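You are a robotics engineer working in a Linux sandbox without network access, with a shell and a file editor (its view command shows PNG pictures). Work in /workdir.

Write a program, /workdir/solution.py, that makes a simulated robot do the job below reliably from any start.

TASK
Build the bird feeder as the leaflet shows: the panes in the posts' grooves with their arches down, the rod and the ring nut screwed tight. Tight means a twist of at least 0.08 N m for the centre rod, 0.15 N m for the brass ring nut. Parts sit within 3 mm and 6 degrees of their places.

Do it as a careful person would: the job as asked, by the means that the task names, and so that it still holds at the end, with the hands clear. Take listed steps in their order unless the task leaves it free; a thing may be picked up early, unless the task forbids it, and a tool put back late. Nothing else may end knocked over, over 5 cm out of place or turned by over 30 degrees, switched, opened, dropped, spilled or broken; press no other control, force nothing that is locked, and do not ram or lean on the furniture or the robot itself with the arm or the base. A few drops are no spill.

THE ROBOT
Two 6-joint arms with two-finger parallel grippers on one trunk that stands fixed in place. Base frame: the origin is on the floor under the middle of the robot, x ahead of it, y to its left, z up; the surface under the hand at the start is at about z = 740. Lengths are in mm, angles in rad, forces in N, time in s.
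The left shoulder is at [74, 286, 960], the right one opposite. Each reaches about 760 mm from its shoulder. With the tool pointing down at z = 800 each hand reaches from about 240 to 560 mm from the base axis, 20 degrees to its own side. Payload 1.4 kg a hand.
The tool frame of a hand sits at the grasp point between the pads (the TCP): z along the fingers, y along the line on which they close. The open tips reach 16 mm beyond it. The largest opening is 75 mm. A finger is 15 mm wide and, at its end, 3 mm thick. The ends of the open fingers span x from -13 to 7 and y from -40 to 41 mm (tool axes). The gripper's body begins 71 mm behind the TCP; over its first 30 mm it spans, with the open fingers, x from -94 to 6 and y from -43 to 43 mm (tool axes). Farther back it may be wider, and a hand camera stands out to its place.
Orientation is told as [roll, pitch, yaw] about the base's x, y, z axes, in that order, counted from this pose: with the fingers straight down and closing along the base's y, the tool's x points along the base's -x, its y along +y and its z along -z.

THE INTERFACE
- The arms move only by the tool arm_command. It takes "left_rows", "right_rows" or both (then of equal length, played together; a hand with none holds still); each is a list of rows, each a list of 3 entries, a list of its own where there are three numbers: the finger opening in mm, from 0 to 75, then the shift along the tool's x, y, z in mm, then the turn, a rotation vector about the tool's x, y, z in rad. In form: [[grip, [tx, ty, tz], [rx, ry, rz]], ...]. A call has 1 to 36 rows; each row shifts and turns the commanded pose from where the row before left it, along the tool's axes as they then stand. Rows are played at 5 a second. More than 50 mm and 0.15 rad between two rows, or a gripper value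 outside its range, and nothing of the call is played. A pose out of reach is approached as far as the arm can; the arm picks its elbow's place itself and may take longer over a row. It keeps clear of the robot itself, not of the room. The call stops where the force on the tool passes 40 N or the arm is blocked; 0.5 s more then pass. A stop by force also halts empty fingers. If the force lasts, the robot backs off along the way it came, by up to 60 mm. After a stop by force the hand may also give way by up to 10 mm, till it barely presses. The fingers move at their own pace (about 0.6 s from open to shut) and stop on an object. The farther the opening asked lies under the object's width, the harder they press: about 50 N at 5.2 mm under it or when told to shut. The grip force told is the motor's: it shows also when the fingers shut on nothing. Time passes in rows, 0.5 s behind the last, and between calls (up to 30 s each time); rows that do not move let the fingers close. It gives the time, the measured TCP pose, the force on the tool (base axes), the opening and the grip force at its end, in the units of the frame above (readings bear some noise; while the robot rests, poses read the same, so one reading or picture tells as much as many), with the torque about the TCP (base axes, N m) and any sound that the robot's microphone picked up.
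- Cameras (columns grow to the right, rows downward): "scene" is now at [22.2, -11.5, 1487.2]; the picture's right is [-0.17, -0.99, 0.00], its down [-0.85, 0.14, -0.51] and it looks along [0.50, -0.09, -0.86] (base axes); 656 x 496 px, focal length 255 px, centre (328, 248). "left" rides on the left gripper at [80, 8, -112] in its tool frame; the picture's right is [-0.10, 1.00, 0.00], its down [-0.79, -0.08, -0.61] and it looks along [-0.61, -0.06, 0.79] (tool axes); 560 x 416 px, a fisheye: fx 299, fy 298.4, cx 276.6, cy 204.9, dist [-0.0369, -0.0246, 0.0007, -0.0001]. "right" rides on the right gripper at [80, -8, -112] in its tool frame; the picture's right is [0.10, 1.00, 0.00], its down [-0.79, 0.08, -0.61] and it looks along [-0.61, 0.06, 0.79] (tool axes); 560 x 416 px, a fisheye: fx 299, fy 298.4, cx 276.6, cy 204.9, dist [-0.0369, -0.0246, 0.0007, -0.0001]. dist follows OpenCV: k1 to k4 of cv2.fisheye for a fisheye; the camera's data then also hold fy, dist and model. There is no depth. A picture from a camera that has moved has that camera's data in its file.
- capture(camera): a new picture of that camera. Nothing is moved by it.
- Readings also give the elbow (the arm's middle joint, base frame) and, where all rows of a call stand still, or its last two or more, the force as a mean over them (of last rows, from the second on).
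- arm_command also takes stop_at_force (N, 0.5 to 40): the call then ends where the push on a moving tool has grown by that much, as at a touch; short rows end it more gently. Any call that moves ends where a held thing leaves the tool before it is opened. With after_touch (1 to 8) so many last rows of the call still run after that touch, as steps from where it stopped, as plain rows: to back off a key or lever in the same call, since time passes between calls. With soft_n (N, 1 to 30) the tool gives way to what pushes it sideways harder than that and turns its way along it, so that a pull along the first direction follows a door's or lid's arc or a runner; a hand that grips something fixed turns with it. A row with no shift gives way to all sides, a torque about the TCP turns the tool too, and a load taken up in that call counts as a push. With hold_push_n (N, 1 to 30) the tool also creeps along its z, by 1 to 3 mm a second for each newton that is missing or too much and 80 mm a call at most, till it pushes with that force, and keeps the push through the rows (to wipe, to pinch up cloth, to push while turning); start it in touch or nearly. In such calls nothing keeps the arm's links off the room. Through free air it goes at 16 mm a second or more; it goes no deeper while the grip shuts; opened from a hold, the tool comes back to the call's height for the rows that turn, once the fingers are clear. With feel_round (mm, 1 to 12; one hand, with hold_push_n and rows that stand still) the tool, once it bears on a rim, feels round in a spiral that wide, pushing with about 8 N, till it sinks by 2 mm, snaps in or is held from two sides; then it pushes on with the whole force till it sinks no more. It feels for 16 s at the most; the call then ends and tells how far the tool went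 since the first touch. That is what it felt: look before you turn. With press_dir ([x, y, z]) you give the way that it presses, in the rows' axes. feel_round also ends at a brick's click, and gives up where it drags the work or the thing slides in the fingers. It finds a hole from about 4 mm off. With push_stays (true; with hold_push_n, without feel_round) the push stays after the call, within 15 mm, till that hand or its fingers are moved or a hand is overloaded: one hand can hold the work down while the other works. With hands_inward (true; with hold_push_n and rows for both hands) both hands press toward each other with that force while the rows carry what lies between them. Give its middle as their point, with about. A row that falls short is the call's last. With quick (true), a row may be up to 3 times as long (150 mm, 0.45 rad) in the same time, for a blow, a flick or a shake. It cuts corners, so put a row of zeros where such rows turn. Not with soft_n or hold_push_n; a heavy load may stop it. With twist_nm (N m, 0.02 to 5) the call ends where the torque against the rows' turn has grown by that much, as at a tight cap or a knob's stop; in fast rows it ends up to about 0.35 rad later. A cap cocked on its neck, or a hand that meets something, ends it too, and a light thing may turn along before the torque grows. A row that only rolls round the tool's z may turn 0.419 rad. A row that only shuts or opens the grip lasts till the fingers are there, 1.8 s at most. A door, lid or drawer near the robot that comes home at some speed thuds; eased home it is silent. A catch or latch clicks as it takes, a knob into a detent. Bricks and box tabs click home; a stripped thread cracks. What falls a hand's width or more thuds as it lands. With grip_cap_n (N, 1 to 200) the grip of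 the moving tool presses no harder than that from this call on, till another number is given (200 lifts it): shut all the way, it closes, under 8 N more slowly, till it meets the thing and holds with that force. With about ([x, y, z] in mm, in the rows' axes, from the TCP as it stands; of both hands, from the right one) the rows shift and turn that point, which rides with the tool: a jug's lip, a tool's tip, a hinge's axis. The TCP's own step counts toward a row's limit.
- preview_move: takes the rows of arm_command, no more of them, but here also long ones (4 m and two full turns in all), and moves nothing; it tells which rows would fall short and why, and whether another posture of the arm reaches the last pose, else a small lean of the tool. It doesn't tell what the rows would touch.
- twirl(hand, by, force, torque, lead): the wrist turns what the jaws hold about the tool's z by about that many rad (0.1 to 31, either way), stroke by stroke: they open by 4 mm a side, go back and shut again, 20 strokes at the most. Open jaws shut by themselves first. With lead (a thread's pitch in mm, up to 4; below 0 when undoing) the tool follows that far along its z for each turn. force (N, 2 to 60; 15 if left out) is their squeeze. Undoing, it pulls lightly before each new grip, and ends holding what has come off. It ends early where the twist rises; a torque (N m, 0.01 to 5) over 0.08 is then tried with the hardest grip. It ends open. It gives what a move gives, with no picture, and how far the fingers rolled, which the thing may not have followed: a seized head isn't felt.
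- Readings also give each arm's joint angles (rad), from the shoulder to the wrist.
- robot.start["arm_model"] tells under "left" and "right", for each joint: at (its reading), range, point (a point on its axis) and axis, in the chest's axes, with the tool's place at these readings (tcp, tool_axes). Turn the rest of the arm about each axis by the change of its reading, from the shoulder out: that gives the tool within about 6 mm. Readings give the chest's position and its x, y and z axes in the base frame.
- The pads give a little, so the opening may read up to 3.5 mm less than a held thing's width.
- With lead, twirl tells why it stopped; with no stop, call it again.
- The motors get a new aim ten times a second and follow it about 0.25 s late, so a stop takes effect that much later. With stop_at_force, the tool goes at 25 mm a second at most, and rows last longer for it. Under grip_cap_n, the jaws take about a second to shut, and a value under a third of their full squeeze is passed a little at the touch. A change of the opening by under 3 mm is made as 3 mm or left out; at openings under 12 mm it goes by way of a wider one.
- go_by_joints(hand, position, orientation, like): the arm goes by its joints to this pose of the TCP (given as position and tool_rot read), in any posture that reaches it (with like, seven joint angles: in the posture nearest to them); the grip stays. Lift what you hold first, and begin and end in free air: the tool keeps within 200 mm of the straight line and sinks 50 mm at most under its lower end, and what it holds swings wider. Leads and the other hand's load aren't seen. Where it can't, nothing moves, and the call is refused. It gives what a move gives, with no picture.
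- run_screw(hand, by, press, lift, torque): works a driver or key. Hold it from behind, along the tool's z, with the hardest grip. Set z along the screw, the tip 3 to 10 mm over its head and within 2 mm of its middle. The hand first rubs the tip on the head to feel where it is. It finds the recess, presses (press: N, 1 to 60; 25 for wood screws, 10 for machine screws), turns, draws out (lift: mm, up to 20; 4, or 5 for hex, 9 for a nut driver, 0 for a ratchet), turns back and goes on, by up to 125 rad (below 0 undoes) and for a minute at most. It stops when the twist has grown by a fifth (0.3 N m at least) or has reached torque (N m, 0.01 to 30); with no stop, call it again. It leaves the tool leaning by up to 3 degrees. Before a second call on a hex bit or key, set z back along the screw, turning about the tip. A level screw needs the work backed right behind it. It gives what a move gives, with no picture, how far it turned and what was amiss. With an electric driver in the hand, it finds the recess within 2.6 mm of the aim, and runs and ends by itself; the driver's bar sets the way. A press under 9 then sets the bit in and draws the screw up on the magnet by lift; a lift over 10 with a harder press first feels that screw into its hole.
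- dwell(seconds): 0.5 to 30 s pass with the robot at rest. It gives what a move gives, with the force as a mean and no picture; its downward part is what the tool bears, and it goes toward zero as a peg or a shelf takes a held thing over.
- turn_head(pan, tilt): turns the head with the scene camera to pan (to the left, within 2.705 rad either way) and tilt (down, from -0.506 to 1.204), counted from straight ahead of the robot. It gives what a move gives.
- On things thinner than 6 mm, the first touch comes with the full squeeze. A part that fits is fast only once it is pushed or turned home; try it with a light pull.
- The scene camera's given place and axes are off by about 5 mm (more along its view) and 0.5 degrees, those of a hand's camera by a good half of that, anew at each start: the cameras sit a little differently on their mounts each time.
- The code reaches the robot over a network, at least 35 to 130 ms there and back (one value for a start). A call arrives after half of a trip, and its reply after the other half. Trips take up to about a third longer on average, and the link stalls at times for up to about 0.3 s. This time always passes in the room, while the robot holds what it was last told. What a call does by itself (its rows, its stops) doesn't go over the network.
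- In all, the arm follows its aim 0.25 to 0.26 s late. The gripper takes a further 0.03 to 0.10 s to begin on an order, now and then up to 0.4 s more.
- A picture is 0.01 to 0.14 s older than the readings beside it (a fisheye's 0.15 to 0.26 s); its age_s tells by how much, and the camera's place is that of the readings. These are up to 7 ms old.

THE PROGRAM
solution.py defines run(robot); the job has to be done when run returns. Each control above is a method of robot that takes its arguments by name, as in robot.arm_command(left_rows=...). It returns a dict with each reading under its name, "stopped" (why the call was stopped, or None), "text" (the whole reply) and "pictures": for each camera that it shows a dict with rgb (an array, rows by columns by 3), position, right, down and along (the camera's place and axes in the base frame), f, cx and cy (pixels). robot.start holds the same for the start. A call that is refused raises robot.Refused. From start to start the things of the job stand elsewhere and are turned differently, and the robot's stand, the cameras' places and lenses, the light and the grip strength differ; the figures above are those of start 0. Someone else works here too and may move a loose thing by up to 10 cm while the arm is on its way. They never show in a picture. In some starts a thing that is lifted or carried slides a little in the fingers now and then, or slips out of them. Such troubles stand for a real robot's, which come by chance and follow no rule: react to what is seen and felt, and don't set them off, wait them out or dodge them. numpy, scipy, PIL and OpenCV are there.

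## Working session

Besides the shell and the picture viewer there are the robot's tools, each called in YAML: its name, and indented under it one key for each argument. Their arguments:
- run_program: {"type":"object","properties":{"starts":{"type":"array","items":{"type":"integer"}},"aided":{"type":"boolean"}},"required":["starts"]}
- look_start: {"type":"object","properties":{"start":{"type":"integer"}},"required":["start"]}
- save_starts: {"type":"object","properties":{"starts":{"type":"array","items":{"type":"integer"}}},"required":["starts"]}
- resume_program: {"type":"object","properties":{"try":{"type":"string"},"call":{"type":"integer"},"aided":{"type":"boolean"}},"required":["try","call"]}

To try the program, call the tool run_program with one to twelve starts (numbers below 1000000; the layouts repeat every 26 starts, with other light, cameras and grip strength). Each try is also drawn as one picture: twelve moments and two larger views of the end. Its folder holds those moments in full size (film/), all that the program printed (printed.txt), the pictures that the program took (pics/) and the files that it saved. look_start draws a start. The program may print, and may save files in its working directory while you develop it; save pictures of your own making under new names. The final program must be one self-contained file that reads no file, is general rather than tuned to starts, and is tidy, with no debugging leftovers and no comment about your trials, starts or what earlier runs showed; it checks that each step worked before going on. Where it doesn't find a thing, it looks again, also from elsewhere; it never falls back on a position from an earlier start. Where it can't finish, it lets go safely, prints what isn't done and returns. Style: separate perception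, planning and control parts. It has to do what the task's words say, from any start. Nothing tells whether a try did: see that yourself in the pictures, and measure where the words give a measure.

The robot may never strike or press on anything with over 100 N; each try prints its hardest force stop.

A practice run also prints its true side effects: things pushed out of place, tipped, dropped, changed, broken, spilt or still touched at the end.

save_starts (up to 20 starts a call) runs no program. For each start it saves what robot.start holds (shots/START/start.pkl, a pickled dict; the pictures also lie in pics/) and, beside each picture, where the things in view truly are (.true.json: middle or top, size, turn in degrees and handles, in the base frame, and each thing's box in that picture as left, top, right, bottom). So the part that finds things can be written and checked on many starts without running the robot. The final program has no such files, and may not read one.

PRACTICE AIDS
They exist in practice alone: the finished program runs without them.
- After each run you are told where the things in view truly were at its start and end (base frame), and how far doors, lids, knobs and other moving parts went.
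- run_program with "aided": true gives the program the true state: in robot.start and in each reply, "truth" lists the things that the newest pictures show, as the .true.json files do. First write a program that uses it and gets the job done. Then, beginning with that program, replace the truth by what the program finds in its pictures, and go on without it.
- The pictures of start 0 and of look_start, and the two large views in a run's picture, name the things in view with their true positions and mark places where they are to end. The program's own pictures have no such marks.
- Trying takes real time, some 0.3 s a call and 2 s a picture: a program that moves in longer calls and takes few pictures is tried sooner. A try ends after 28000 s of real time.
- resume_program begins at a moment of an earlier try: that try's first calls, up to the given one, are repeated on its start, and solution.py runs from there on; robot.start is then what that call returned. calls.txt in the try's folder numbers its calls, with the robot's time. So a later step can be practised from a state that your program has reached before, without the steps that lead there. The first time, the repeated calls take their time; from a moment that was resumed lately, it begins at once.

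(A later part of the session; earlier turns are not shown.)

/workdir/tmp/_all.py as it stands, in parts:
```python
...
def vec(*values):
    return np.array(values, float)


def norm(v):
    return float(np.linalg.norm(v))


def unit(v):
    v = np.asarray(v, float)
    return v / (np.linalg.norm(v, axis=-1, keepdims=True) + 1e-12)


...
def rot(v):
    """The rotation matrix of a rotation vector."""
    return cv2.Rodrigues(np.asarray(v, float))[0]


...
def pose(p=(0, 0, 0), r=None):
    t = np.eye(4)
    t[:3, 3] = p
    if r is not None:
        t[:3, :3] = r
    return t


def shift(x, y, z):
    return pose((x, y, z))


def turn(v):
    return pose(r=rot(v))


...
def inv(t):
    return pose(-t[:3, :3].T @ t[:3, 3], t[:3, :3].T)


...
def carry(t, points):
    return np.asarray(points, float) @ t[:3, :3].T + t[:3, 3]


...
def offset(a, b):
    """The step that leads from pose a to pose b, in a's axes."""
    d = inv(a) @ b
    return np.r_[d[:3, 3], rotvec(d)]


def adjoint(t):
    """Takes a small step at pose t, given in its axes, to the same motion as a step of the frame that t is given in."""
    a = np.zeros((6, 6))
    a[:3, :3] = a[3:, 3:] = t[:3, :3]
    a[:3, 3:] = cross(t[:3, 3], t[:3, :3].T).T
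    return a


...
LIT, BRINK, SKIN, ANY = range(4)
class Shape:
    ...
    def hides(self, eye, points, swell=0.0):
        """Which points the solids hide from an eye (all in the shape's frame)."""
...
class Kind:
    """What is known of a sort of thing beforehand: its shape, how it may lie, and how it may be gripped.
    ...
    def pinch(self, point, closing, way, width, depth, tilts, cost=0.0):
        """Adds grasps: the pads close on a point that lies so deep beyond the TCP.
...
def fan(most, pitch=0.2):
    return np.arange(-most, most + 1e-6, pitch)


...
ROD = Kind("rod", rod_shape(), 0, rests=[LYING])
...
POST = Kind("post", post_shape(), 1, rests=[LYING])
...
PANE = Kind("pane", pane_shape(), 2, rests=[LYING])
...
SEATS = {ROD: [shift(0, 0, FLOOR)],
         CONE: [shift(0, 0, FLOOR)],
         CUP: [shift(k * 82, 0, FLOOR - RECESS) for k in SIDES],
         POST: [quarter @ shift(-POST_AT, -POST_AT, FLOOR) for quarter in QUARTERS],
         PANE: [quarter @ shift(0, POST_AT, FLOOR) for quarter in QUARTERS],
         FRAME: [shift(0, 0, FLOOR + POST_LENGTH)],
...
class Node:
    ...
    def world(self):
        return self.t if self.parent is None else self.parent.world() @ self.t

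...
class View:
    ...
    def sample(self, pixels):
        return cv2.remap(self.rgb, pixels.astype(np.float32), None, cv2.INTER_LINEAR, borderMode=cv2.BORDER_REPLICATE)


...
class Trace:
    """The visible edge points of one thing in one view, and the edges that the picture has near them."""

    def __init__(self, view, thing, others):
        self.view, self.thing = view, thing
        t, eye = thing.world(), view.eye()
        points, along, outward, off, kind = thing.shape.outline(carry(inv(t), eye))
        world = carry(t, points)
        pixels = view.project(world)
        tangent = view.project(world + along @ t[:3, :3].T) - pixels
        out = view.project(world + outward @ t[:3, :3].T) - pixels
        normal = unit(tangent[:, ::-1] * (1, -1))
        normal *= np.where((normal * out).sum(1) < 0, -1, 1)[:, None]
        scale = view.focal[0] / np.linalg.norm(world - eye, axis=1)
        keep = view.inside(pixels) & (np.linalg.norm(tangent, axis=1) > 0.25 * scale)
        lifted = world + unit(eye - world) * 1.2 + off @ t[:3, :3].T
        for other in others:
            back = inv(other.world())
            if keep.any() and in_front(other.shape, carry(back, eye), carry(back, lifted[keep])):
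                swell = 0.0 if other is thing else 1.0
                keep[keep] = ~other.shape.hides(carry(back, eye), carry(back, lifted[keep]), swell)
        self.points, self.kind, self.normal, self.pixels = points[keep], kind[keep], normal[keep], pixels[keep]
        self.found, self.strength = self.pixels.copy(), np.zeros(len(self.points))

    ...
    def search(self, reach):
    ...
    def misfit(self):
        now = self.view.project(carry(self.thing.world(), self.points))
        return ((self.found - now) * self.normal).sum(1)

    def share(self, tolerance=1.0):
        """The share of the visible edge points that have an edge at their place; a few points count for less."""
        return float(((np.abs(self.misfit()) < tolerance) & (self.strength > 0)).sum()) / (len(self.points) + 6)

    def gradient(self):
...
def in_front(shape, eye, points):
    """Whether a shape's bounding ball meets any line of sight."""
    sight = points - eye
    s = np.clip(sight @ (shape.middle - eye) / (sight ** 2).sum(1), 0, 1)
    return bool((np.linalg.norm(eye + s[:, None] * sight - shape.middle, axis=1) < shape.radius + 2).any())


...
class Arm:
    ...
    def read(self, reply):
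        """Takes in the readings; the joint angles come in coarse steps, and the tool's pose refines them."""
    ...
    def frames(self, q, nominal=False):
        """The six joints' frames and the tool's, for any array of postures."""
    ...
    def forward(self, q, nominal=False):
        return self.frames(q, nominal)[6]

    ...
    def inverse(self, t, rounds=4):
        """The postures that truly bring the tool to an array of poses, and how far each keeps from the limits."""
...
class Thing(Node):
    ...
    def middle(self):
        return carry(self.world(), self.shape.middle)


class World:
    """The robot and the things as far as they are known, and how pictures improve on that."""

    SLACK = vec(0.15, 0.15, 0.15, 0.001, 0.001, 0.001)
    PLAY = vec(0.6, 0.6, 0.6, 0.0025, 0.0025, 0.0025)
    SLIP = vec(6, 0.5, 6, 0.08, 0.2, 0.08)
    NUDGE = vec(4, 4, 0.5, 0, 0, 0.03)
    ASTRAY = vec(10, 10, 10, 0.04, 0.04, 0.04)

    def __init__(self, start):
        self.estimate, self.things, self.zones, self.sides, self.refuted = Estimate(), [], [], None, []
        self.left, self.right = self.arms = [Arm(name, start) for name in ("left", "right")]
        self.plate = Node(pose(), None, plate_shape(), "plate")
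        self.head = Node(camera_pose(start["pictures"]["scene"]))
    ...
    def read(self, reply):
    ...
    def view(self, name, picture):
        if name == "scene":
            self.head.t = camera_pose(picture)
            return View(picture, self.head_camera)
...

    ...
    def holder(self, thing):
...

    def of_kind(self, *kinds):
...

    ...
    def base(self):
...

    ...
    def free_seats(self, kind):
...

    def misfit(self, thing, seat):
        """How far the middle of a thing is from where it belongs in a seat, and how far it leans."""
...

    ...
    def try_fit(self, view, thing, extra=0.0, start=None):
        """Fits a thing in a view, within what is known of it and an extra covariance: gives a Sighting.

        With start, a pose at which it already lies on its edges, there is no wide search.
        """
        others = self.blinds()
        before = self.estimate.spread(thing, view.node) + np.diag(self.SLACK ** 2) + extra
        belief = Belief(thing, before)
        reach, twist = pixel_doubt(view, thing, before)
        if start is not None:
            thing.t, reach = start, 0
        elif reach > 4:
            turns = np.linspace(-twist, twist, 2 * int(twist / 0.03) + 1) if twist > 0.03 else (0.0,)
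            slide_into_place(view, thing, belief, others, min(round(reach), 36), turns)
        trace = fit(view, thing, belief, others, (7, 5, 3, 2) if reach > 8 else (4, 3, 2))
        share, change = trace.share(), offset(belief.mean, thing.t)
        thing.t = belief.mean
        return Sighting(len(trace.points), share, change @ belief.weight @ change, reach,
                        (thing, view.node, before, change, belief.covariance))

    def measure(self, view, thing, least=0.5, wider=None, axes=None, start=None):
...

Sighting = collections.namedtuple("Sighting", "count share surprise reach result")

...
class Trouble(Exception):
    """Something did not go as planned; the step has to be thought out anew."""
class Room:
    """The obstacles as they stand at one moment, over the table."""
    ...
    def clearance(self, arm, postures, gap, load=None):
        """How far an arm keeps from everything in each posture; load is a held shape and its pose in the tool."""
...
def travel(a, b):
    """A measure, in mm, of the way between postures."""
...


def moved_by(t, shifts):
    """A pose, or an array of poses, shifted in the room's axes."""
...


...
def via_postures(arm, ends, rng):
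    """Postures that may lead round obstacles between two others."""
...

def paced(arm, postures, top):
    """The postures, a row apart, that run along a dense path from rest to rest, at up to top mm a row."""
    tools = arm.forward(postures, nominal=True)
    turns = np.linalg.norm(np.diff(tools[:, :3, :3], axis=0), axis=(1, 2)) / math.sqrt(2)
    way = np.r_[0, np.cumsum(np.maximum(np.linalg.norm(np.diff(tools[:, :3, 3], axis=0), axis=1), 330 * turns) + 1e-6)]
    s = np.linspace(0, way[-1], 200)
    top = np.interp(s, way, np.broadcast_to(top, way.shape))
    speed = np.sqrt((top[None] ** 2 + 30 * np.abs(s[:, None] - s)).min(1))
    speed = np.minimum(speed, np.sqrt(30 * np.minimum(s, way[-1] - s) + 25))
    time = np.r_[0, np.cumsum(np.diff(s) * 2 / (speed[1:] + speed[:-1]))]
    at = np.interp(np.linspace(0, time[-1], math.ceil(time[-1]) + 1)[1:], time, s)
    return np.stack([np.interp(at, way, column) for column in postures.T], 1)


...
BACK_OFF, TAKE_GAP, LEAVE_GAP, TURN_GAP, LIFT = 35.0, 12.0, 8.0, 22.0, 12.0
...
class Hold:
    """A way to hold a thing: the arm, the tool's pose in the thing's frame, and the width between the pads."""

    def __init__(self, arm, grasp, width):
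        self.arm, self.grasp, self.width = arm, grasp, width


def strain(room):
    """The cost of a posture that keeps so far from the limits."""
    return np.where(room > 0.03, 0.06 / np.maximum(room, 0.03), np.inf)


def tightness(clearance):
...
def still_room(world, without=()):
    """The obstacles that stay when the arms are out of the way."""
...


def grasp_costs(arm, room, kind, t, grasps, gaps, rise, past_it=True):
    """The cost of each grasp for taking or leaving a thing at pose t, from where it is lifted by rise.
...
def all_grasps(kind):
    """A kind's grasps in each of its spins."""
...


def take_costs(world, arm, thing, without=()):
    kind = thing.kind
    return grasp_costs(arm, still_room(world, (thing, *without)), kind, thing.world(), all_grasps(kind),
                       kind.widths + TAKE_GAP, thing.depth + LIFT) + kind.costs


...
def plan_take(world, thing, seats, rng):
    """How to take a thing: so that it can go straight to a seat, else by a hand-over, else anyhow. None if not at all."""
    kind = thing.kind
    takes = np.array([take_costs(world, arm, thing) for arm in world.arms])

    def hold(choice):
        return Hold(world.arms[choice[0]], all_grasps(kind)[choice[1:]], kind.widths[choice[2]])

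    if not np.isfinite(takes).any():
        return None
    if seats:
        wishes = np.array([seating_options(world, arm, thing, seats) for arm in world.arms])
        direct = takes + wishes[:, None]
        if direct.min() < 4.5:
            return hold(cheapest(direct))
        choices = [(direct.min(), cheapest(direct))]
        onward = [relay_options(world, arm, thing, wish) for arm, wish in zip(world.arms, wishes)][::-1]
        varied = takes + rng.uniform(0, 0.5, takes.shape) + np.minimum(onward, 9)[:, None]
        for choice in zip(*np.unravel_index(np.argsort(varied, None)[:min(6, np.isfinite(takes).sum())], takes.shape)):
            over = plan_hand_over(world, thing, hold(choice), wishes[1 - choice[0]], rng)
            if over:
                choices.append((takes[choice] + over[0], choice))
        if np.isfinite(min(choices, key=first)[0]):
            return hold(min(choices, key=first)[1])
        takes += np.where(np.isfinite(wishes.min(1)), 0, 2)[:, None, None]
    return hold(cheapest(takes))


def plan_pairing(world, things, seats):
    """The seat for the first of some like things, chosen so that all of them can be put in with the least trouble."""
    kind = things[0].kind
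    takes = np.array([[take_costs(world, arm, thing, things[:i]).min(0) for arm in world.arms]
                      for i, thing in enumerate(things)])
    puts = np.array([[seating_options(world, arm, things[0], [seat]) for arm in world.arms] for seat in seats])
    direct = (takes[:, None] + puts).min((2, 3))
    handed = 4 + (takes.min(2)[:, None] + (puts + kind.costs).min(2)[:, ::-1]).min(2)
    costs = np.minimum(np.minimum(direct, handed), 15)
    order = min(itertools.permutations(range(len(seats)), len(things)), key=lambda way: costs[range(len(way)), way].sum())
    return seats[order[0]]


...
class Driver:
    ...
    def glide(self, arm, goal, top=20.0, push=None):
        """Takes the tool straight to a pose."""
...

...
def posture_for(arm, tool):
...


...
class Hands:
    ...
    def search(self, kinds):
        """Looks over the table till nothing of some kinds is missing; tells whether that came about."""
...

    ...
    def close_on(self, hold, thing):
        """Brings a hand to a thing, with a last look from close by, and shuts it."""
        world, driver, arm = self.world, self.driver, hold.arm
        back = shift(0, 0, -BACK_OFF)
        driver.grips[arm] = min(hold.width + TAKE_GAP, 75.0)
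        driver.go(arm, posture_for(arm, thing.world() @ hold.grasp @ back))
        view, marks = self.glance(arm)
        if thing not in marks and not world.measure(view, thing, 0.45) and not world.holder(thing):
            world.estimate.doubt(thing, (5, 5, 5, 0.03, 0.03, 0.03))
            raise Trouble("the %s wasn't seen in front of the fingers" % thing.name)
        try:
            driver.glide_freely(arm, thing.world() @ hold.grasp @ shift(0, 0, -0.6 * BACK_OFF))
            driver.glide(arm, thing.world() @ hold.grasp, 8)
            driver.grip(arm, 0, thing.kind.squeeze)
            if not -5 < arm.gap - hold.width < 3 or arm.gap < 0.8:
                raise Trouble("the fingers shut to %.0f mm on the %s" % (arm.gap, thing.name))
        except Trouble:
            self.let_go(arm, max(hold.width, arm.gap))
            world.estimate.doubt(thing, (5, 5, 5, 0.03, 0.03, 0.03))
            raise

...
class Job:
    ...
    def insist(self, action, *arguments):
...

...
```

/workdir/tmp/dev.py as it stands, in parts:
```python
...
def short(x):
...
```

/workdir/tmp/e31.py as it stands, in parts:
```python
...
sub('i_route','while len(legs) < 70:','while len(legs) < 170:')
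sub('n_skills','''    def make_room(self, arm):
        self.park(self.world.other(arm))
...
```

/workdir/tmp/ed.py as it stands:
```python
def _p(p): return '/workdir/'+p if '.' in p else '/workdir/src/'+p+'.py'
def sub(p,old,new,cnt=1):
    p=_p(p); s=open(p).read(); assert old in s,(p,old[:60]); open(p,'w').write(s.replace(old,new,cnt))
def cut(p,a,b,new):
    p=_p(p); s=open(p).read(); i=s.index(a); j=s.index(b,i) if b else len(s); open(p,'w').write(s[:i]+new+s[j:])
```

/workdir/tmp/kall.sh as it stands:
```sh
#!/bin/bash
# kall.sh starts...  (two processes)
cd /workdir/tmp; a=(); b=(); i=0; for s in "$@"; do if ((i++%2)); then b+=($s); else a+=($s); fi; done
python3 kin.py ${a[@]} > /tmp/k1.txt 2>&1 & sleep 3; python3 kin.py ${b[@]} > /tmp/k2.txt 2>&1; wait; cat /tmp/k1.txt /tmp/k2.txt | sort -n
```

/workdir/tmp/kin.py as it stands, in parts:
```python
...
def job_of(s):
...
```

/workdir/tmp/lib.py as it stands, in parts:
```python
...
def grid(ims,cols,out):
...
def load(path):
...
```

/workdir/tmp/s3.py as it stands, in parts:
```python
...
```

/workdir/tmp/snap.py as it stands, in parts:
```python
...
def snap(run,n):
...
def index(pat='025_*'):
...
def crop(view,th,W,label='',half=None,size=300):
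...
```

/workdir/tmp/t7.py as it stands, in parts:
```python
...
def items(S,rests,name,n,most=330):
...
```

```bash
cat /tmp/bash_jobs.1000/40230d6b8a64/rc 2>/dev/null; cat /tmp/k1.txt /tmp/k2.txt | sort -n; pgrep -fa kin.py
```

```text
0
0 OK   framLv percLv cupLv drag site[336.  30.  90.] rodR coneR cupR cupL postR postR(blind) postR postR paneR paneR paneR paneR framL percL>(blind) percL percR> percR> roofL washL nutL> | sim 993 cpu 133
1 OK   percRv drag site[322. 105.  -0.] rodR coneR cupL cupL postR> postR postR postR paneR paneR paneR paneR framL percR percR> percL>(blind) percL>(blind) roofL washL nutL | sim 942 cpu 134
5 OK   framLv percRv cupRv drag site[336.  30.  90.] rodR coneR cupR cupL postR postR postR(blind) postR paneR paneR paneR paneR framL percR> percL>(blind) percR> percR>(blind) roofL washL nutL | sim 960 cpu 165
7 OK   framLv percRv drag site[336.  25.  90.] rodR coneR cupL cupR postR postR postR postR paneR paneR paneR paneR framR percR percR>(blind) percR> percR>(blind) roofL washL nutL> | sim 958 cpu 140
9 OK   drag site[336.   0.  90.] rodR coneR cupR cupL postR postR postR postR>> paneR paneR paneR paneR>> framL percL percR percL>(blind) rake percL> roofL washL nutL> | sim 1020 cpu 131
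11 OK   percLv drag site[336. 135.  90.] rodR coneR cupL cupL postR postR postR postR> paneR paneR paneR paneR> framL percL percR percR>(blind) percR> roofL washL nutL> | sim 996 cpu 95
12 FAIL   percRv percLv drag site[336.  -0.  90.] rodR coneR cupL cupL postR postR postR postR>> paneR paneR paneR rake [the pane is out of reach@bring/take/rake/plan_rake] rake [the pane is out of reach@bring/take/rake/plan_rake] | sim 548 cpu 37
13 OK   percRv drag site[ 322.   15. -180.] rodR coneR cupL cupL postR postR postR postR paneR paneR paneR paneR framR percR percR> percR>(blind) percR> roofL washL nutL> | sim 950 cpu 117
14 FAIL ['cup', 'nut']  framLv cupLv drag site[336.  80.  90.] rodR coneR cupL postR postR postR postR> paneR paneR paneR paneR framR percR rake [the perch is out of reach@bring/take/rake/plan_rake] rake [the perch is out of reach@bring/take/rake/plan_rake] | sim 630 cpu 42
15 OK ['nut']  drag site[322.  60.   0.] rodR coneR cupL [no clear way for the left arm@approach] cupR postR postR postR postR paneR paneR paneR paneR framL percR percR(blind) percR> percL> roofL washL | sim 859 cpu 97
16 OK   percLv drag site[336.  75.  90.] rodR coneR cupL cupL postR postR postR postR> paneR paneR paneR paneR framL percR percL>(blind) percR> percR> roofL washL nutL> | sim 969 cpu 120
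17 OK   percRv drag site[ 322.   50. -180.] rodR coneR cupL cupR postR postR postR postR paneR paneR paneR paneR framL percR percL percR> percL>(blind) roofL washL nutL | sim 926 cpu 99
18 OK   framLv drag site[336.  40.  90.] rodR coneR cupL cupL postR postR postR postR paneR paneR paneR paneR framL percR>(blind) percR> percR> percL> roofL washL nutL | sim 945 cpu 144
19 OK ['rod block', 'washer', 'nut']  percLv cupLv drag site[336.  -0.  90.] coneR cupL cupL postR postR postR postR paneR paneR paneR paneR framR percL percR>(blind) percR> percR> roofL | sim 794 cpu 112
```

```bash
cd /workdir/tmp; cat > k9.py <<'E'
from kin import *
for s in (12,9,8):
  job=job_of(s); W=job.world; a=W.right
  panes=sorted(W.of_kind(PANE),key=lambda t:t.middle()[0]); th=panes[-1]; print(s,th.middle())
  room=still_room(W,panes+W.of_kind(POST,ROD))
  K=Kind('t',PANE.shape,2)
  for across in range(-32,33,8):
    for h in (35,45,55,65,75): K.pinch((across,0,h),Y,-Z,3,0,fan(1.6,.1))
  G=all_grasps(K).reshape(-1,4,4); tools=th.world()@G
  st=[tools,tools@shift(0,0,-35),moved_by(tools,36*Z)]
  q,m=a.inverse(st,2); ok=np.flatnonzero(m.min(0)>.03); R=Room(room.nodes+[th]); cl=np.minimum(R.clearance(a,q[0,ok],15),R.clearance(a,q[1,ok],15)); ok,cl=ok[cl>1],cl[cl>1]
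  tips=np.array([carry(G[i]@shift(0,0,-35),[(0,0,16)])[0] for i in ok]); out=np.maximum(np.abs(tips[:,0])-40,tips[:,2]-98)
  print(len(ok),(out>0).sum())
  for j in list(np.argsort(-m.min(0)[ok])[:3])+list(np.argsort(-m.min(0)[ok]+9*(out<0))[:5]): i=ok[j]; print(G[i,:3,3].round(),G[i,:3,2].round(2),G[i,:3,0].round(1),m[:,i].round(2),q[0,i].round(2),cl[j].round(1),out[j].round())
E
python3 k9.py
```

```text
12 [ 584.907 -308.987  792.997]Traceback (most recent call last):
  File "/workdir/tmp/k9.py", line 12, in <module>
    tips=np.array([carry(G[i]@shift(0,0,-35),[(0,0,16)])[0] for i in ok]); out=np.maximum(np.abs(tips[:,0])-40,tips[:,2]-98)
                                                                                                 ~~~~^^^^^
IndexError: too many indices for array: array is 1-dimensional, but 2 were indexed
```

```bash
cd /workdir/tmp; cat > k9.py <<'E'
from kin import *
for s in (12,9,8):
  job=job_of(s); W=job.world; a=W.right
  panes=sorted(W.of_kind(PANE),key=lambda t:t.middle()[0]); th=panes[-1]; print(s,th.middle(),a.links[0].t[:3,3])
  room=still_room(W,panes+W.of_kind(POST,ROD))
  for lean in (0,.05,.1):
    K=Kind('t',PANE.shape,2)
    for across in range(-32,33,8):
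      for h in (35,45,55,65,75,85,95): K.pinch((across,0,h),Y,-Z,3,0,fan(1.6,.1))
    G=all_grasps(K).reshape(-1,4,4); tools=th.world()@G; tools[:,:3,:3]=rot(-Y*lean)@tools[:,:3,:3]
    st=[tools,tools@shift(0,0,-35),moved_by(tools,30*Z)]
    q,m=a.inverse(st,2); R=Room(room.nodes+[th]); cl=np.minimum(R.clearance(a,q[0],15),R.clearance(a,q[1],15))
    tips=(G@shift(0,0,-35+16))[:,:3,3]; out=np.maximum(np.abs(tips[:,0])-40,tips[:,2]-98)
    fr=a.frames(q[2]); want=st[2]; short=np.linalg.norm(fr[6][:,:3,3]-want[:,:3,3],axis=1)
    sc=m.min(0)-short/100-9*(cl<1)
    for i in list(np.argsort(-sc)[:2])+list(np.argsort(-sc+9*(out<0))[:2]): print(lean,G[i,:3,3].round(),G[i,:3,2].round(2),G[i,:3,0].round(1),m[:,i].round(2),q[0,i].round(2),cl[i].round(1),out[i].round(),short[i].round(1))
E
python3 k9.py
```

```text
12 [ 584.907 -308.987  792.997] [  55.244 -299.402  918.845]
0 [29.  0. 96.] [-0.3   0.   -0.96] [-1.   0.   0.3] [-0.08 -0.13 -0.12] [ 0.2   1.39  0.24  1.6   1.84 -1.41] 2.1 16.0 25.5
0 [-21.   0.  96.] [ 0.2  -0.   -0.98] [ 1.  -0.   0.2] [-0.08 -0.13 -0.12] [-0.2   1.37  0.24  1.6   1.35  1.31] 1.6 16.0 25.9
0 [29.  0. 96.] [-0.3   0.   -0.96] [-1.   0.   0.3] [-0.08 -0.13 -0.12] [ 0.2   1.39  0.24  1.6   1.84 -1.41] 2.1 16.0 25.5
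0 [-21.   0.  96.] [ 0.2  -0.   -0.98] [ 1.  -0.   0.2] [-0.08 -0.13 -0.12] [-0.2   1.37  0.24  1.6   1.35  1.31] 1.6 16.0 25.9
0.05 [-35.   0.  55.] [-0.  0. -1.] [-1.  0.  0.] [0.13 0.08 0.07] [-0.01  1.21  0.66  1.25  1.54 -1.63] 1.2 -5.0 0.0
0.05 [-27.   0.  55.] [-0.  0. -1.] [-1.  0.  0.] [0.13 0.08 0.07] [ 0.01  1.21  0.65  1.25  1.54 -1.61] 1.2 -13.0 0.0
0.05 [35. -0. 56.] [-0.3   0.   -0.96] [ 1.  -0.  -0.3] [0.11 0.02 0.03] [0.06 1.23 0.6  1.31 1.85 1.58] 1.0 0.0 0.0
0.05 [35. -0. 66.] [-0.3   0.   -0.96] [ 1.  -0.  -0.3] [ 0.09 -0.05 -0.03] [0.06 1.23 0.56 1.35 1.85 1.58] 1.5 0.0 0.1
0.1 [35. -0. 76.] [-0.1  0.  -1. ] [ 1.  -0.  -0.1] [0.2  0.16 0.14] [-0.01  1.1   0.79  1.18  1.65  1.51] 1.2 -3.0 0.0
0.1 [-35.   0.  76.] [ 0.1  0.  -1. ] [-1.   0.  -0.1] [0.19 0.15 0.13] [-0.04  1.11  0.77  1.19  1.44 -1.66] 1.2 -3.0 0.0
0.1 [-35.   0.  85.] [-0.1  0.  -1. ] [-1.   0.   0.1] [0.19 0.14 0.13] [ 0.02  1.11  0.76  1.2   1.65 -1.59] 1.5 6.0 0.0
0.1 [-35.   0.  86.] [-0.2   0.   -0.98] [-1.   0.   0.2] [0.18 0.14 0.12] [ 0.05  1.13  0.75  1.2   1.75 -1.56] 1.6 6.0 0.0
9 [ 580.116 -361.184  792.984] [  63.189 -298.028  918.107]
0 [-27.   0.  56.] [-0.39  0.   -0.92] [-0.9  0.   0.4] [0.17 0.12 0.13] [ 0.03  1.23  0.73  1.17  1.95 -1.54] 1.6 -21.0 0.0
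0 [-11.   0.  45.] [-0.1  0.  -1. ] [-1.   0.   0.1] [0.17 0.11 0.12] [-0.03  1.21  0.72  1.18  1.65 -1.6 ] 1.8 -31.0 0.0
0 [35. -0. 46.] [-0.3   0.   -0.96] [ 1.  -0.  -0.3] [0.15 0.09 0.1 ] [-0.04  1.2   0.69  1.21  1.85  1.52] 1.8 0.0 0.0
0 [35. -0. 46.] [-0.39  0.   -0.92] [ 0.9 -0.  -0.4] [0.15 0.08 0.1 ] [-0.01  1.2   0.69  1.22  1.95  1.56] 1.8 2.0 0.0
0.05 [-19.   0.  66.] [-0.3   0.   -0.96] [-1.   0.   0.3] [0.23 0.2  0.2 ] [ 0.02  1.13  0.86  1.08  1.85 -1.55] 1.4 -14.0 0.0
0.05 [13.  0. 55.] [-0.  0. -1.] [-1.  0.  0.] [0.24 0.2  0.2 ] [-0.01  1.11  0.86  1.09  1.55 -1.58] 1.2 -24.0 0.0
0.05 [35. -0. 56.] [-0.3   0.   -0.96] [ 1.  -0.  -0.3] [0.23 0.19 0.19] [-0.04  1.1   0.85  1.1   1.85  1.52] 1.0 0.0 0.0
0.05 [-35.   0.  86.] [-0.39  0.   -0.92] [-0.9  0.   0.4] [0.22 0.18 0.18] [ 0.01  1.12  0.83  1.12  1.95 -1.56] 2.4 6.0 0.0
0.1 [-35.   0.  86.] [-0.39  0.   -0.92] [-0.9  0.   0.4] [0.28 0.26 0.25] [ 0.01  1.06  0.96  1.    1.95 -1.56] 1.6 6.0 0.0
0.1 [-35.   0.  86.] [-0.3   0.   -0.96] [-1.   0.   0.3] [0.28 0.26 0.25] [-0.01  1.04  0.96  1.01  1.85 -1.59] 1.7 6.0 0.0
0.1 [-35.   0.  86.] [-0.39  0.   -0.92] [-0.9  0.   0.4] [0.28 0.26 0.25] [ 0.01  1.06  0.96  1.    1.95 -1.56] 1.6 6.0 0.0
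0.1 [-35.   0.  86.] [-0.3   0.   -0.96] [-1.   0.   0.3] [0.28 0.26 0.25] [-0.01  1.04  0.96  1.01  1.85 -1.59] 1.7 6.0 0.0
8 [ 539.398 -456.378  793.003] [  68.333 -300.486  917.708]
0 [-31.   0.  82.] [-0.89  0.   -0.45] [ 0.5 -0.  -0.9] [0.44 0.43 0.44] [-0.12  0.92  1.33  0.64  2.66  1.19] 1.8 -7.0 0.1
0 [-31.   0.  92.] [-0.89  0.   -0.45] [ 0.5 -0.  -0.9] [0.44 0.43 0.44] [-0.12  0.9   1.32  0.66  2.66  1.19] 3.2 3.0 0.1
0 [-31.   0.  92.] [-0.89  0.   -0.45] [ 0.5 -0.  -0.9] [0.44 0.43 0.44] [-0.12  0.9   1.32  0.66  2.66  1.19] 3.2 3.0 0.1
0 [-23.   0.  92.] [-0.89  0.   -0.45] [ 0.5 -0.  -0.9] [0.44 0.42 0.44] [-0.11  0.91  1.31  0.7   2.67  1.23] 3.2 3.0 0.1
0.05 [-30.   0.  84.] [-0.84  0.   -0.54] [ 0.5 -0.  -0.8] [0.49 0.47 0.47] [-0.15  0.87  1.37  0.61  2.55  1.19] 2.3 -4.0 0.1
0.05 [-22.   0.  84.] [-0.84  0.   -0.54] [ 0.5 -0.  -0.8] [0.49 0.47 0.47] [-0.13  0.87  1.37  0.64  2.56  1.22] 2.3 -4.0 0.1
0.05 [-30.   0.  94.] [-0.84  0.   -0.54] [ 0.5 -0.  -0.8] [0.48 0.46 0.46] [-0.15  0.85  1.36  0.64  2.55  1.19] 2.7 6.0 0.1
0.05 [-22.   0.  94.] [-0.84  0.   -0.54] [ 0.5 -0.  -0.8] [0.48 0.46 0.46] [-0.13  0.85  1.35  0.67  2.56  1.22] 2.7 6.0 0.0
0.1 [-30.   0.  84.] [-0.84  0.   -0.54] [ 0.5 -0.  -0.8] [0.52 0.51 0.5 ] [-0.15  0.84  1.44  0.53  2.55  1.19] 1.4 -4.0 0.1
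0.1 [-22.   0.  84.] [-0.84  0.   -0.54] [ 0.5 -0.  -0.8] [0.52 0.5  0.5 ] [-0.13  0.84  1.43  0.55  2.55  1.22] 1.4 -4.0 0.1
0.1 [-30.   0.  94.] [-0.84  0.   -0.54] [ 0.5 -0.  -0.8] [0.52 0.5  0.5 ] [-0.15  0.82  1.43  0.55  2.55  1.19] 2.3 6.0 0.1
0.1 [-22.   0.  94.] [-0.84  0.   -0.54] [ 0.5 -0.  -0.8] [0.52 0.5  0.49] [-0.13  0.82  1.42  0.58  2.55  1.22] 2.3 6.0 0.1
```

```bash
cd /workdir/tmp; cat > e32.py <<'E'
from ed import *
sub('j_grasp','''    """A way to hold a thing: the arm, the tool's pose in the thing's frame, and the width between the pads."""

    def __init__(self, arm, grasp, width):
        self.arm, self.grasp, self.width = arm, grasp, width
''','''    """A way to hold a thing: the arm, the tool's pose in the thing's frame, and the width between the pads.

    The hand may come in with a slight lean, which the thing takes on as the fingers shut.
    """

    def __init__(self, arm, grasp, width, lean=0.0):
        self.arm, self.grasp, self.width, self.lean = arm, grasp, width, turn(X * lean)

    def tool(self, thing, back=0.0):
        return thing.world() @ self.grasp @ self.lean @ shift(0, 0, -back)
''')
sub('j_grasp','''def take_costs(world, arm, thing, without=()):
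    kind = thing.kind
    return grasp_costs(arm, still_room(world, (thing, *without)), kind, thing.world(), all_grasps(kind),
                       kind.widths + TAKE_GAP, thing.depth + LIFT) + kind.costs
''','''def take_costs(world, thing, without=()):
    """The cost of each of a thing's grasps for each arm, and the lean that they call for: none, if there is a choice."""
    kind, room, choices = thing.kind, still_room(world, (thing, *without)), []
    for lean in (0.0, 0.09, -0.09) if kind is PANE else (0.0,):
        costs = np.array([grasp_costs(arm, room, kind, thing.world(), all_grasps(kind) @ turn(X * lean),
                                      kind.widths + TAKE_GAP, thing.depth + LIFT) for arm in world.arms])
        choices.append((costs + kind.costs + 5 * abs(lean), lean))
        if choices[0][0].min() < 2:
            break
    return min(choices, key=lambda choice: choice[0].min())
''')
sub('j_grasp','''    takes = np.array([take_costs(world, arm, thing) for arm in world.arms])
''','''    takes, lean = take_costs(world, thing)
''')
sub('j_grasp','kind.widths[choice[2]])','kind.widths[choice[2]], lean)')
sub('j_grasp','''    takes = np.array([[take_costs(world, arm, thing, things[:i]).min(0) for arm in world.arms]
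                      for i, thing in enumerate(things)])
''','''    takes = np.array([take_costs(world, thing, things[:i])[0].min(1) for i, thing in enumerate(things)])
''')
sub('n_skills','''        back = shift(0, 0, -BACK_OFF)
''','')
sub('n_skills','posture_for(arm, thing.world() @ hold.grasp @ back))','posture_for(arm, hold.tool(thing, BACK_OFF)))')
sub('n_skills','thing.world() @ hold.grasp @ shift(0, 0, -0.6 * BACK_OFF))','hold.tool(thing, 0.6 * BACK_OFF))')
sub('n_skills','driver.glide(arm, thing.world() @ hold.grasp, 8)','driver.glide(arm, hold.tool(thing), 8)')
E
python3 e32.py; cat > k1.py <<'E'
from kin import *
import _all
pr=_all.plan_route
def plan_route(room,arm,start,goal,gap,load):
    try: return pr(room,arm,start,goal,gap,load)
    except Trouble:
        for q0 in (start,goal):
            t=arm.forward(q0); print(q0,t[:3,3],t[:3,2])
            for dz in (0,10,35,60,90):
                q,m=arm.inverse(moved_by(t,dz*Z)); print(dz,m.round(2),room.clearance(arm,q[None],gap,load).round(1),[(n.name,c.round(1).item()) for n in room.nodes for c in [Room([n]).clearance(arm,q[None],gap,load)[0]] if c<8])
        raise SystemExit
_all.plan_route=plan_route
job=job_of(int(sys.argv[1])); W=job.world; job.rng=job.hands.rng=np.random.default_rng(0)
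job.insist(job.place_base)
for kind in SEATS:
    while W.free_seats(kind): job.insist(job.install,kind)
E
python3 k1.py 15 & sleep 3; python3 kin.py 12; wait
```

```text
[0.289 1.046 1.    0.89  1.577 0.024] [538.99  157.275 789.057] [ 0.197 -0.052 -0.979]
0 0.31 [13.9] []
10 0.3 [14.8] []
35 0.27 [15.3] []
60 0.23 [15.6] []
90 0.17 [15.5] []
[0.899 0.312 2.158 0.695 1.769 1.686] [239.013  59.013 811.072] [ 0.14  0.14 -0.98]
0 0.37 [3.8] [('base', 3.8), ('rod', 4.5)]
10 0.37 [4.5] [('base', 5.2), ('rod', 4.5)]
35 0.37 [4.9] [('rod', 4.9)]
60 0.37 [8.4] []
90 0.37 [15.3] []
12 OK   percRv percLv drag site[336.  -0.  90.] rodR coneR cupL cupL postR postR postR postR>> paneR paneR paneR paneR>> framL percL percR percR(blind) rake percR> roofL washL nutL> | sim 1020 cpu 122
```

```bash
cd /workdir/tmp; cat > e33.py <<'E'
from ed import *
cut('i_route','def plan_route(','def paced(','''def way_out(room, arm, q, gap, load):
    """A short, straight path from a posture to where there is more room, and the clearance along it."""
    t, paths = arm.forward(q), []
    for way in (Z, -t[:3, 2], Z + 0.6 * unit((arm.foot - t[:3, 3]) * (1, 1, 0))):
        postures = np.vstack([q, arm.inverse(moved_by(t, np.outer(np.arange(8, 130, 8), unit(way))), 3)[0]])
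        clear, smooth = room.clearance(arm, postures, gap, load), np.r_[True, travel(postures[1:], postures[:-1]) < 60]
        good = smooth & (clear > min(clear[0] - 1.5, 8)) & (arm.room(postures) >= min(arm.room(q), 0.02))
        worth = np.where(np.logical_and.accumulate(good), np.minimum(clear, 19) - 0.15 * np.arange(len(clear)), -np.inf)
        paths.append((worth.max(), postures[:worth.argmax() + 1], clear[:worth.argmax() + 1]))
    return max(paths, key=first)[1:]


def plan_route(room, arm, start, goal, gap, load):
    """A clear route from one posture to another: legs, each a dense path of postures and the clearance along it."""

    def leg(a, b, margin, ends):
        postures = np.linspace(a, b, int(travel(a, b) / 14) + 2)
        clear = room.clearance(arm, postures, gap, load)
        needed = np.minimum(margin, np.min([at - 1.5 + 0.008 * margin * travel(postures, q) for q, at in ends], 0))
        return (postures, clear) if (clear >= needed).all() else None

    direct = leg(start, goal, 18, zip((start, goal), room.clearance(arm, np.array([start, goal]), gap, load)))
    if direct:
        return [direct]
    out, back = (way_out(room, arm, q, gap, load) for q in (start, goal))
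    ends = [(postures[-1], clear[-1]) for postures, clear in (out, back)]
    for seed, margin in enumerate((18, 10, 4, 2)):
        vias = via_postures(arm, [q for q, _ in ends], np.random.default_rng(seed))
        nodes = np.vstack([q for q, _ in ends] + [vias[room.clearance(arm, vias, gap, load) > margin / 2]])
        costs, legs = travel(nodes[:, None], nodes) + 100, {}
        while len(legs) < 60 + 30 * seed:
            total, before = dijkstra(costs, indices=1, return_predecessors=True)
            if total[0] > 1e5:
                break
            chain = [0]
            while chain[-1] != 1:
                chain.append(before[chain[-1]])
            for a, b in zip(chain, chain[1:]):
                if (a, b) not in legs:
                    legs[a, b] = leg(nodes[a], nodes[b], margin, ends)
                if legs[a, b] is None:
                    costs[a, b] = costs[b, a] = 1e6
                    break
            else:
                route = [out] + [legs[pair] for pair in zip(chain, chain[1:])] + [(back[0][::-1], back[1][::-1])]
                return [each for each in route if len(each[0]) > 1]
    raise Trouble("no clear way for the %s arm" % arm.name)


''')
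E
python3 e33.py; (SEED=1 nohup ./kall.sh 15 3 6 2 4 8 10 1 9 12 > /tmp/kall.txt 2>&1 &) ; cat snap.py p6.py; sed -n 1,5p /tmp/snap/025_start9/index.txt
```

```text
from lib import *
import _all,os
class U(pickle.Unpickler):
    def persistent_load(s,k):
        if k[0]=='cls': return getattr(_all,k[1])
        o=getattr(_all,k[0])
        return o if len(k)==1 else o.shape if k[1]=='shape' else SEATS[o][k[1]]
def snap(run,n):
    W,cam,p=U(open(f'/tmp/snap/{run}/{n:04d}.pkl','rb')).load(); p['rgb']=cv2.imdecode(p['rgb'],1)
    return W,View(p,W.head_camera if cam=='scene' else getattr(W,cam).camera)
def index(pat='025_*'):
    for d in sorted(glob.glob('/tmp/snap/'+pat)):
        for l in open(d+'/index.txt'):
            a=l.split(); yield (os.path.basename(d),int(a[0]),a[1],int(a[2]),*a[3:])
def crop(view,th,W,label='',half=None,size=300):
    tr=Trace(view,th,W.blinds()); tr.search(2); ok=(np.abs(tr.misfit())<1)&(tr.strength>0)
    u=tr.pixels if len(tr.pixels) else view.project(th.middle()[None]); c=(u.min(0)+u.max(0))/2; half=half or int(min(max((u.max(0)-u.min(0)).max()/2+22,40),200))
    x0,y0=np.clip(np.rint(c-half).astype(int),0,view.size-2*half); sc=size/2/half
    im=cv2.resize(view.rgb[y0:y0+2*half,x0:x0+2*half,::-1].astype(np.uint8),(size,size),interpolation=cv2.INTER_CUBIC)
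    for p,o in zip(tr.pixels,ok): cv2.circle(im,tuple(np.rint(((p-(x0,y0)+.5)*sc-.5)*16).astype(int)),14,(0,255,0) if o else (0,0,255),-1,cv2.LINE_AA,4)
    im=np.ascontiguousarray(im[::-1,::-1]); cv2.putText(im,label,(3,14),0,.45,(255,255,255),1); return im
from snap import *
ims=[]
for run,n,cam,i,name,state,*who in index():
    if state!='held' or not ({'check_held','approach','post_witness'}&set(who)): continue
    W,v=snap(run,n); th=W.things[i]; arm=W.holder(th); tool=arm.tool.world()
    seen=W.try_fit(v,th); t0=th.t@step(seen.result[3])
    g=unit(tool[:3,:3].T@-Z*(1,0,1)); prof=[]; ss=np.arange(-6,27,1.)
    for s in ss:
        th.t=pose(g*s)@t0; tr=Trace(v,th,W.blinds()); tr.search(2); prof.append(tr.share())
    prof=np.array(prof); b=prof.argmax()
    if abs(ss[b])>2.5 and prof[b]>prof[6]+.02:
        th.t=t0; print(run,n,cam,name,who[-1],seen.count,prof[6].round(2),ss[b],prof[b].round(2),flush=True); ims.append(crop(v,th,W,f'{run[9:]} {n} {ss[b]}'))
grid(ims,6,'o.png')
4 scene 0 post_rack loose survey search begin
4 scene 5 pane_rack loose survey search begin
4 scene 11 perch_block loose survey search begin
4 scene 12 frame loose survey search begin
4 scene 15 roof loose survey search begin
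```

```bash
cd /workdir; python3 - <<'E'
import re,glob
for f in sorted(glob.glob('runs/025_start*/dev.txt')):
    L=open(f).read().split('\n'); out=[]
    for a,b in zip(L,L[1:]+['']):
        pass
    last=None; cur=[]
    for l in L:
        if ' tighten' in l and cur: out.append(cur); cur=[]
        m=re.search(r'spring (\S+)',l)
        if m: last=float(m.group(1))
        m=re.search(r'stroke (\d+) twist (\S+)',l)
        if m: cur.append('%d/%d'%(round(100*float(m.group(2))),round(100*last)))
    if cur: out.append(cur)
    for c in out: print(f[14:-8],' '.join(c[:20]))
E
cat /tmp/k1.txt /tmp/k2.txt | cut -c1-330
```

```text
1 1/4 0/4 -1/5 1/4 -1/5 1/7 1/6 6/1 5/3 1/4 3/8 11/8 6/13 6/6 5/9 4/8 13/6 4/6 2/7 9/11
1 4/10 9/9 7/9 4/8 3/0 14/11 8/10 0/1 10/12
10 1/3 0/2 -5/2 4/5 3/3 -1/0 5/2 4/3 2/0 -3/1 6/9 3/10 7/4 6/7 3/-1 5/9 7/7 6/7 2/-1 4/14
10 14/16 12/15 16/16 12/17
11 1/-2 1/-1 2/0 3/3 1/0 -1/6 2/5 4/-2 2/0 -3/1 14/16 24/10
2 3/-1 1/-2 0/3 1/0 6/2 -1/5 -1/4 3/-1 -5/3 5/4 10/10 3/-1 4/1 13/9 6/10 7/0 5/9 3/8 22/1
3 4/0 4/2 2/2 -4/2 -1/3 7/1 6/1 0/3 -7/8 -1/3 13/6 15/14 12/17
5 1/2 5/10 0/0 -5/2 0/0 0/2 0/0 -7/0 8/5 -3/1 6/4 4/4 2/4 8/16 8/4 1/9 4/4 10/12 8/7 7/13
6 -1/1 6/2 -5/6 0/9 5/-1 3/1 -1/4 -5/4 -4/2 8/8 1/7 7/7 3/-1 5/8 6/5 5/8 5/19 2/10 7/2 2/0
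6 6/9 8/8 2/8 6/6 6/-1 7/11 11/11 4/7 7/8 6/11 6/8 10/6 12/7
6 6/0 3/-2 6/4 3/3 6/6 -1/3 5/4 7/1 -1/5 3/5 12/24 20/23 31/25
8 1/3 0/4 3/4 2/-2 7/0 5/7 -5/6 -1/4 -3/3 0/0 8/7 6/5 10/6 12/8
8 7/1 -3/6 -3/7 2/8 0/7 -5/10 2/4 9/12 3/4 3/13 30/36 44/38
9 8/5 5/6 5/0 5/6 2/7 5/-2 -2/5 3/3 1/0 12/14 5/9 6/12 11/-1
```

```bash
cd /workdir/tmp; cat > e34.py <<'E'
from ed import *
sub('d_vision','''        for other in others:
            back = inv(other.world())
            if keep.any() and in_front(other.shape, carry(back, eye), carry(back, lifted[keep])):
                swell = 0.0 if other is thing else 1.0
                keep[keep] = ~other.shape.hides(carry(back, eye), carry(back, lifted[keep]), swell)
''','''        beyond = np.where(kind[:, None] == SKIN, eye + 3 * (world - eye), lifted)
        for other in others:
            back = inv(other.world())
            alike = other is not thing and other.shape.colour == thing.shape.colour
            ends = carry(back, (beyond if alike else lifted)[keep])
            if keep.any() and in_front(other.shape, carry(back, eye), ends):
                keep[keep] = ~other.shape.hides(carry(back, eye), ends, 0.0 if other is thing else 1.0)
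''')
sub('d_vision','''    """The visible edge points of one thing in one view, and the edges that the picture has near them."""
''','''    """The visible edge points of one thing in one view, and the edges that the picture has near them.

    An outline in front of another thing of the same colour counts as not visible.
    """
''')
sub('d_vision','''    def share(self, tolerance=1.0):
        """The share of the visible edge points that have an edge at their place; a few points count for less."""
        return float(((np.abs(self.misfit()) < tolerance) & (self.strength > 0)).sum()) / (len(self.points) + 6)
''','''    def hits(self):
        return (np.abs(self.misfit()) < 1) & (self.strength > 0)

    def share(self):
        """The share of the visible edge points that have an edge at their place; a few points count for less."""
        return float(self.hits().sum()) / (len(self.points) + 6)

    def fair_share(self):
        """That share with each direction counting alike, so that a long thing's ends tell as much as its sides."""
        weights = 1 / (8 + ((self.normal @ self.normal.T) ** 16).sum(1))
        return float(weights @ self.hits()) / (weights.sum() + 0.2)
''')
sub('f_world','SLIP = vec(6, 0.5, 6, 0.08, 0.2, 0.08)','SLIP = vec(7, 0.3, 7, 0.02, 0.2, 0.02)')
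sub('f_world','''        share, change = trace.share(), offset(belief.mean, thing.t)
        thing.t = belief.mean
        return Sighting(len(trace.points), share, change @ belief.weight @ change, reach,
                        (thing, view.node, before, change, belief.covariance))
''','''        shares, t, change = (trace.share(), trace.fair_share()), thing.t, offset(belief.mean, thing.t)
        thing.t = belief.mean
        return Sighting(len(trace.points), *shares, change @ belief.weight @ change, reach, t,
                        (thing, view.node, before, change, belief.covariance))
''')
sub('f_world','"count share surprise reach result"','"count share fair surprise reach t result"')
E
python3 e34.py; cat > q1.py <<'E'
from snap import *
import random
random.seed(int(sys.argv[1])); rows=[r for r in index() if r[5]=='held' and {'check_held','approach','post_witness','sight'}&set(r[6:])]
by=collections.defaultdict(list)
for r in rows: by[r[4]].append(r)
out=[]
for name,rs in by.items():
  for run,n,cam,i,name,state,*who in random.sample(rs,min(len(rs),22)):
    W,v=snap(run,n); th=W.things[i]; arm=W.holder(th); t0=th.t.copy()
    g=unit(arm.tool.world()[:3,:3].T@-Z*(1,0,1)); root=adjoint(inv(t0))*World.SLIP; base=W.try_fit(v,th)
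    for d in (0,random.choice((4,7)),random.choice((11,16))):
        th.t=pose(-g*d)@t0; root=adjoint(inv(th.t))*World.SLIP; seen=W.try_fit(v,th)
        tr=[W.try_fit(v,th,root@root.T,s) for s in [None]+[pose(g*s)@th.t for s in (3,7,11,15,19)]]
        f=lambda s:(s.count,s.share,s.fair,s.surprise,np.abs(carry(s.t,th.shape.corners)-carry(base.t,th.shape.corners)).max() if not th.kind.folds==0 else norm(carry(s.t,th.shape.middle)-carry(base.t,th.shape.middle)))
        out.append((run,n,name,cam==arm.name,d,f(base),f(seen),[f(s) for s in tr]))
pickle.dump(out,open(f'/tmp/q1_{sys.argv[1]}.pkl','wb'))
E
time python3 q1.py 0; cat /tmp/k1.txt /tmp/k2.txt | cut -c1-330
```

```text
15 OK ['nut']  drag site[322.  60.   0.] rodR coneR cupL cupL postR postR postR postR paneR paneR paneR paneR framL percR percR(blind) percR> percL> roofL washL | sim 865 cpu 105
3 OK   framLv cupLv drag site[322.  -0.  -0.] rodR coneR cupL cupL postR postR postR(blind) postR paneR paneR paneR paneR framL percR> percR percR> rake percL>(blind) roofL washL nutL> | sim 981 cpu 132
real	3m41.973s
user	1m45.207s
sys	0m0.195s
```

```bash
cd /workdir/tmp; cat > q2.py <<'E'
import pickle,glob,numpy as np,collections
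O=[r for f in glob.glob('/tmp/q1_*.pkl') for r in pickle.load(open(f,'rb'))]
def decide(seen,trs,margin,least,mincount,multi):
    trs=trs if multi else trs[:1]
    if seen[0]>=15:
        trs=[t for t in trs if t[0]>=mincount and t[3]<30]
        if trs:
            b=max(trs,key=lambda t:t[2]-.003*t[3])
            if b[2]>max(least,seen[2]+(margin if seen[3]<20 else -.03)): return b,True
    return seen,False
for multi in (0,1):
 for margin,least,mincount in ((.1,.4,25),(.15,.45,25),(.2,.45,25),(.15,.55,25),(.15,.45,35)):
    st=collections.defaultdict(lambda:np.zeros(5,int))
    for run,n,name,own,d,base,seen,trs in O:
        b,w=decide(seen,trs,margin,least,mincount,multi)
        if d==0: st[name][0]+=1; st[name][1]+= w and b[4]>2
        elif base[0]>=25 and base[2]>.4: st[name][2]+=1; st[name][3]+= b[4]<2; st[name][4]+= w and b[4]>3
    print(multi,margin,least,mincount,' '.join('%s %d/%d %d/%d(%d)'%(k[:4],v[1],v[0],v[3],v[2],v[4]) for k,v in st.items()))
for name in dict.fromkeys(r[2] for r in O):
    for own in (1,0):
        B=np.array([r[5] for r in O if r[2]==name and r[4]==0 and r[3]==own])
        if len(B): print(name,'own' if own else 'wit',len(B),'n',np.percentile(B[:,0],[10,50]).round(),'fair',np.percentile(B[:,2],[10,50]).round(2),end=' | ')
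    print()
E
python3 q2.py
```

```text
0 0.1 0.4 25 perc 0/22 19/44(16) rod 3/22 1/40(3) cone 0/22 43/44(0) cup 1/22 29/42(8) fram 0/22 30/40(6) post 1/22 26/42(9) pane 0/22 21/38(7) roof 0/10 20/20(0) wash 0/16 25/32(5) nut 0/12 16/24(3)
0 0.15 0.45 25 perc 0/22 19/44(15) rod 1/22 1/40(1) cone 0/22 42/44(0) cup 1/22 28/42(7) fram 0/22 30/40(3) post 1/22 25/42(6) pane 0/22 20/38(7) roof 0/10 20/20(0) wash 0/16 25/32(4) nut 0/12 14/24(3)
0 0.2 0.45 25 perc 0/22 18/44(15) rod 1/22 1/40(0) cone 0/22 42/44(0) cup 0/22 26/42(7) fram 0/22 30/40(3) post 0/22 22/42(5) pane 0/22 20/38(3) roof 0/10 20/20(0) wash 0/16 24/32(4) nut 0/12 14/24(3)
0 0.15 0.55 25 perc 0/22 19/44(15) rod 1/22 1/40(1) cone 0/22 42/44(0) cup 1/22 26/42(4) fram 0/22 30/40(1) post 1/22 25/42(6) pane 0/22 20/38(7) roof 0/10 20/20(0) wash 0/16 25/32(2) nut 0/12 14/24(3)
0 0.15 0.45 35 perc 0/22 18/44(15) rod 1/22 1/40(1) cone 0/22 42/44(0) cup 1/22 28/42(7) fram 0/22 30/40(2) post 1/22 25/42(6) pane 0/22 20/38(7) roof 0/10 20/20(0) wash 0/16 20/32(0) nut 0/12 14/24(3)
1 0.1 0.4 25 perc 1/22 27/44(12) rod 5/22 3/40(9) cone 0/22 43/44(0) cup 1/22 32/42(3) fram 0/22 37/40(1) post 1/22 33/42(6) pane 0/22 26/38(4) roof 0/10 20/20(0) wash 0/16 31/32(0) nut 0/12 19/24(3)
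1 0.15 0.45 25 perc 0/22 27/44(11) rod 4/22 0/40(3) cone 0/22 42/44(0) cup 1/22 31/42(3) fram 0/22 37/40(1) post 1/22 31/42(5) pane 0/22 25/38(4) roof 0/10 20/20(0) wash 0/16 31/32(0) nut 0/12 17/24(3)
1 0.2 0.45 25 perc 0/22 26/44(11) rod 1/22 0/40(2) cone 0/22 42/44(0) cup 0/22 30/42(3) fram 0/22 37/40(0) post 0/22 26/42(5) pane 0/22 24/38(2) roof 0/10 20/20(0) wash 0/16 31/32(0) nut 0/12 17/24(3)
1 0.15 0.55 25 perc 0/22 27/44(11) rod 4/22 0/40(3) cone 0/22 42/44(0) cup 1/22 29/42(2) fram 0/22 37/40(1) post 1/22 31/42(5) pane 0/22 25/38(4) roof 0/10 20/20(0) wash 0/16 31/32(0) nut 0/12 17/24(3)
1 0.15 0.45 35 perc 0/22 25/44(12) rod 4/22 0/40(3) cone 0/22 42/44(0) cup 1/22 31/42(3) fram 0/22 36/40(0) post 1/22 31/42(5) pane 0/22 25/38(4) roof 0/10 20/20(0) wash 0/16 21/32(0) nut 0/12 17/24(3)
perch own 19 n [38. 52.] fair [0.72 0.77] | perch wit 3 n [66. 76.] fair [0.69 0.71] | 
rod own 13 n [101. 106.] fair [0.45 0.61] | rod wit 9 n [67. 90.] fair [0.59 0.76] | 
cone own 15 n [48. 50.] fair [0.66 0.81] | cone wit 7 n [39. 43.] fair [0.8  0.88] | 
cup own 12 n [64. 71.] fair [0.47 0.57] | cup wit 10 n [38. 45.] fair [0.57 0.69] | 
frame own 9 n [134. 139.] fair [0.68 0.71] | frame wit 13 n [ 21. 191.] fair [0.62 0.72] | 
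post own 9 n [61. 93.] fair [0.65 0.7 ] | post wit 13 n [57. 79.] fair [0.53 0.69] | 
pane own 9 n [ 0. 75.] fair [0.   0.74] | pane wit 13 n [41. 72.] fair [0.69 0.74] | 
roof own 6 n [118. 123.] fair [0.9  0.93] | roof wit 4 n [71. 86.] fair [0.85 0.87] | 
washer own 9 n [37. 40.] fair [0.78 0.83] | washer wit 7 n [29. 29.] fair [0.77 0.85] | 
nut own 8 n [38. 41.] fair [0.62 0.75] | nut wit 4 n [47. 49.] fair [0.67 0.7 ] | 
```

```bash
cd /workdir/tmp; cat > q3.py <<'E'
from snap import *
import random
random.seed(1); rs=[r for r in index() if r[5]=='held' and r[4]=='rod' and {'check_held','approach','post_witness'}&set(r[6:])]
ims=[]
for run,n,cam,i,name,state,*who in random.sample(rs,12):
    W,v=snap(run,n); th=W.things[i]; th.t=W.try_fit(v,th).t; ims.append(crop(v,th,W,f'{run[9:]} {n} {cam}',size=330))
grid(ims,4,'o.png')
E
python3 q3.py
```

```text
(no output)
```

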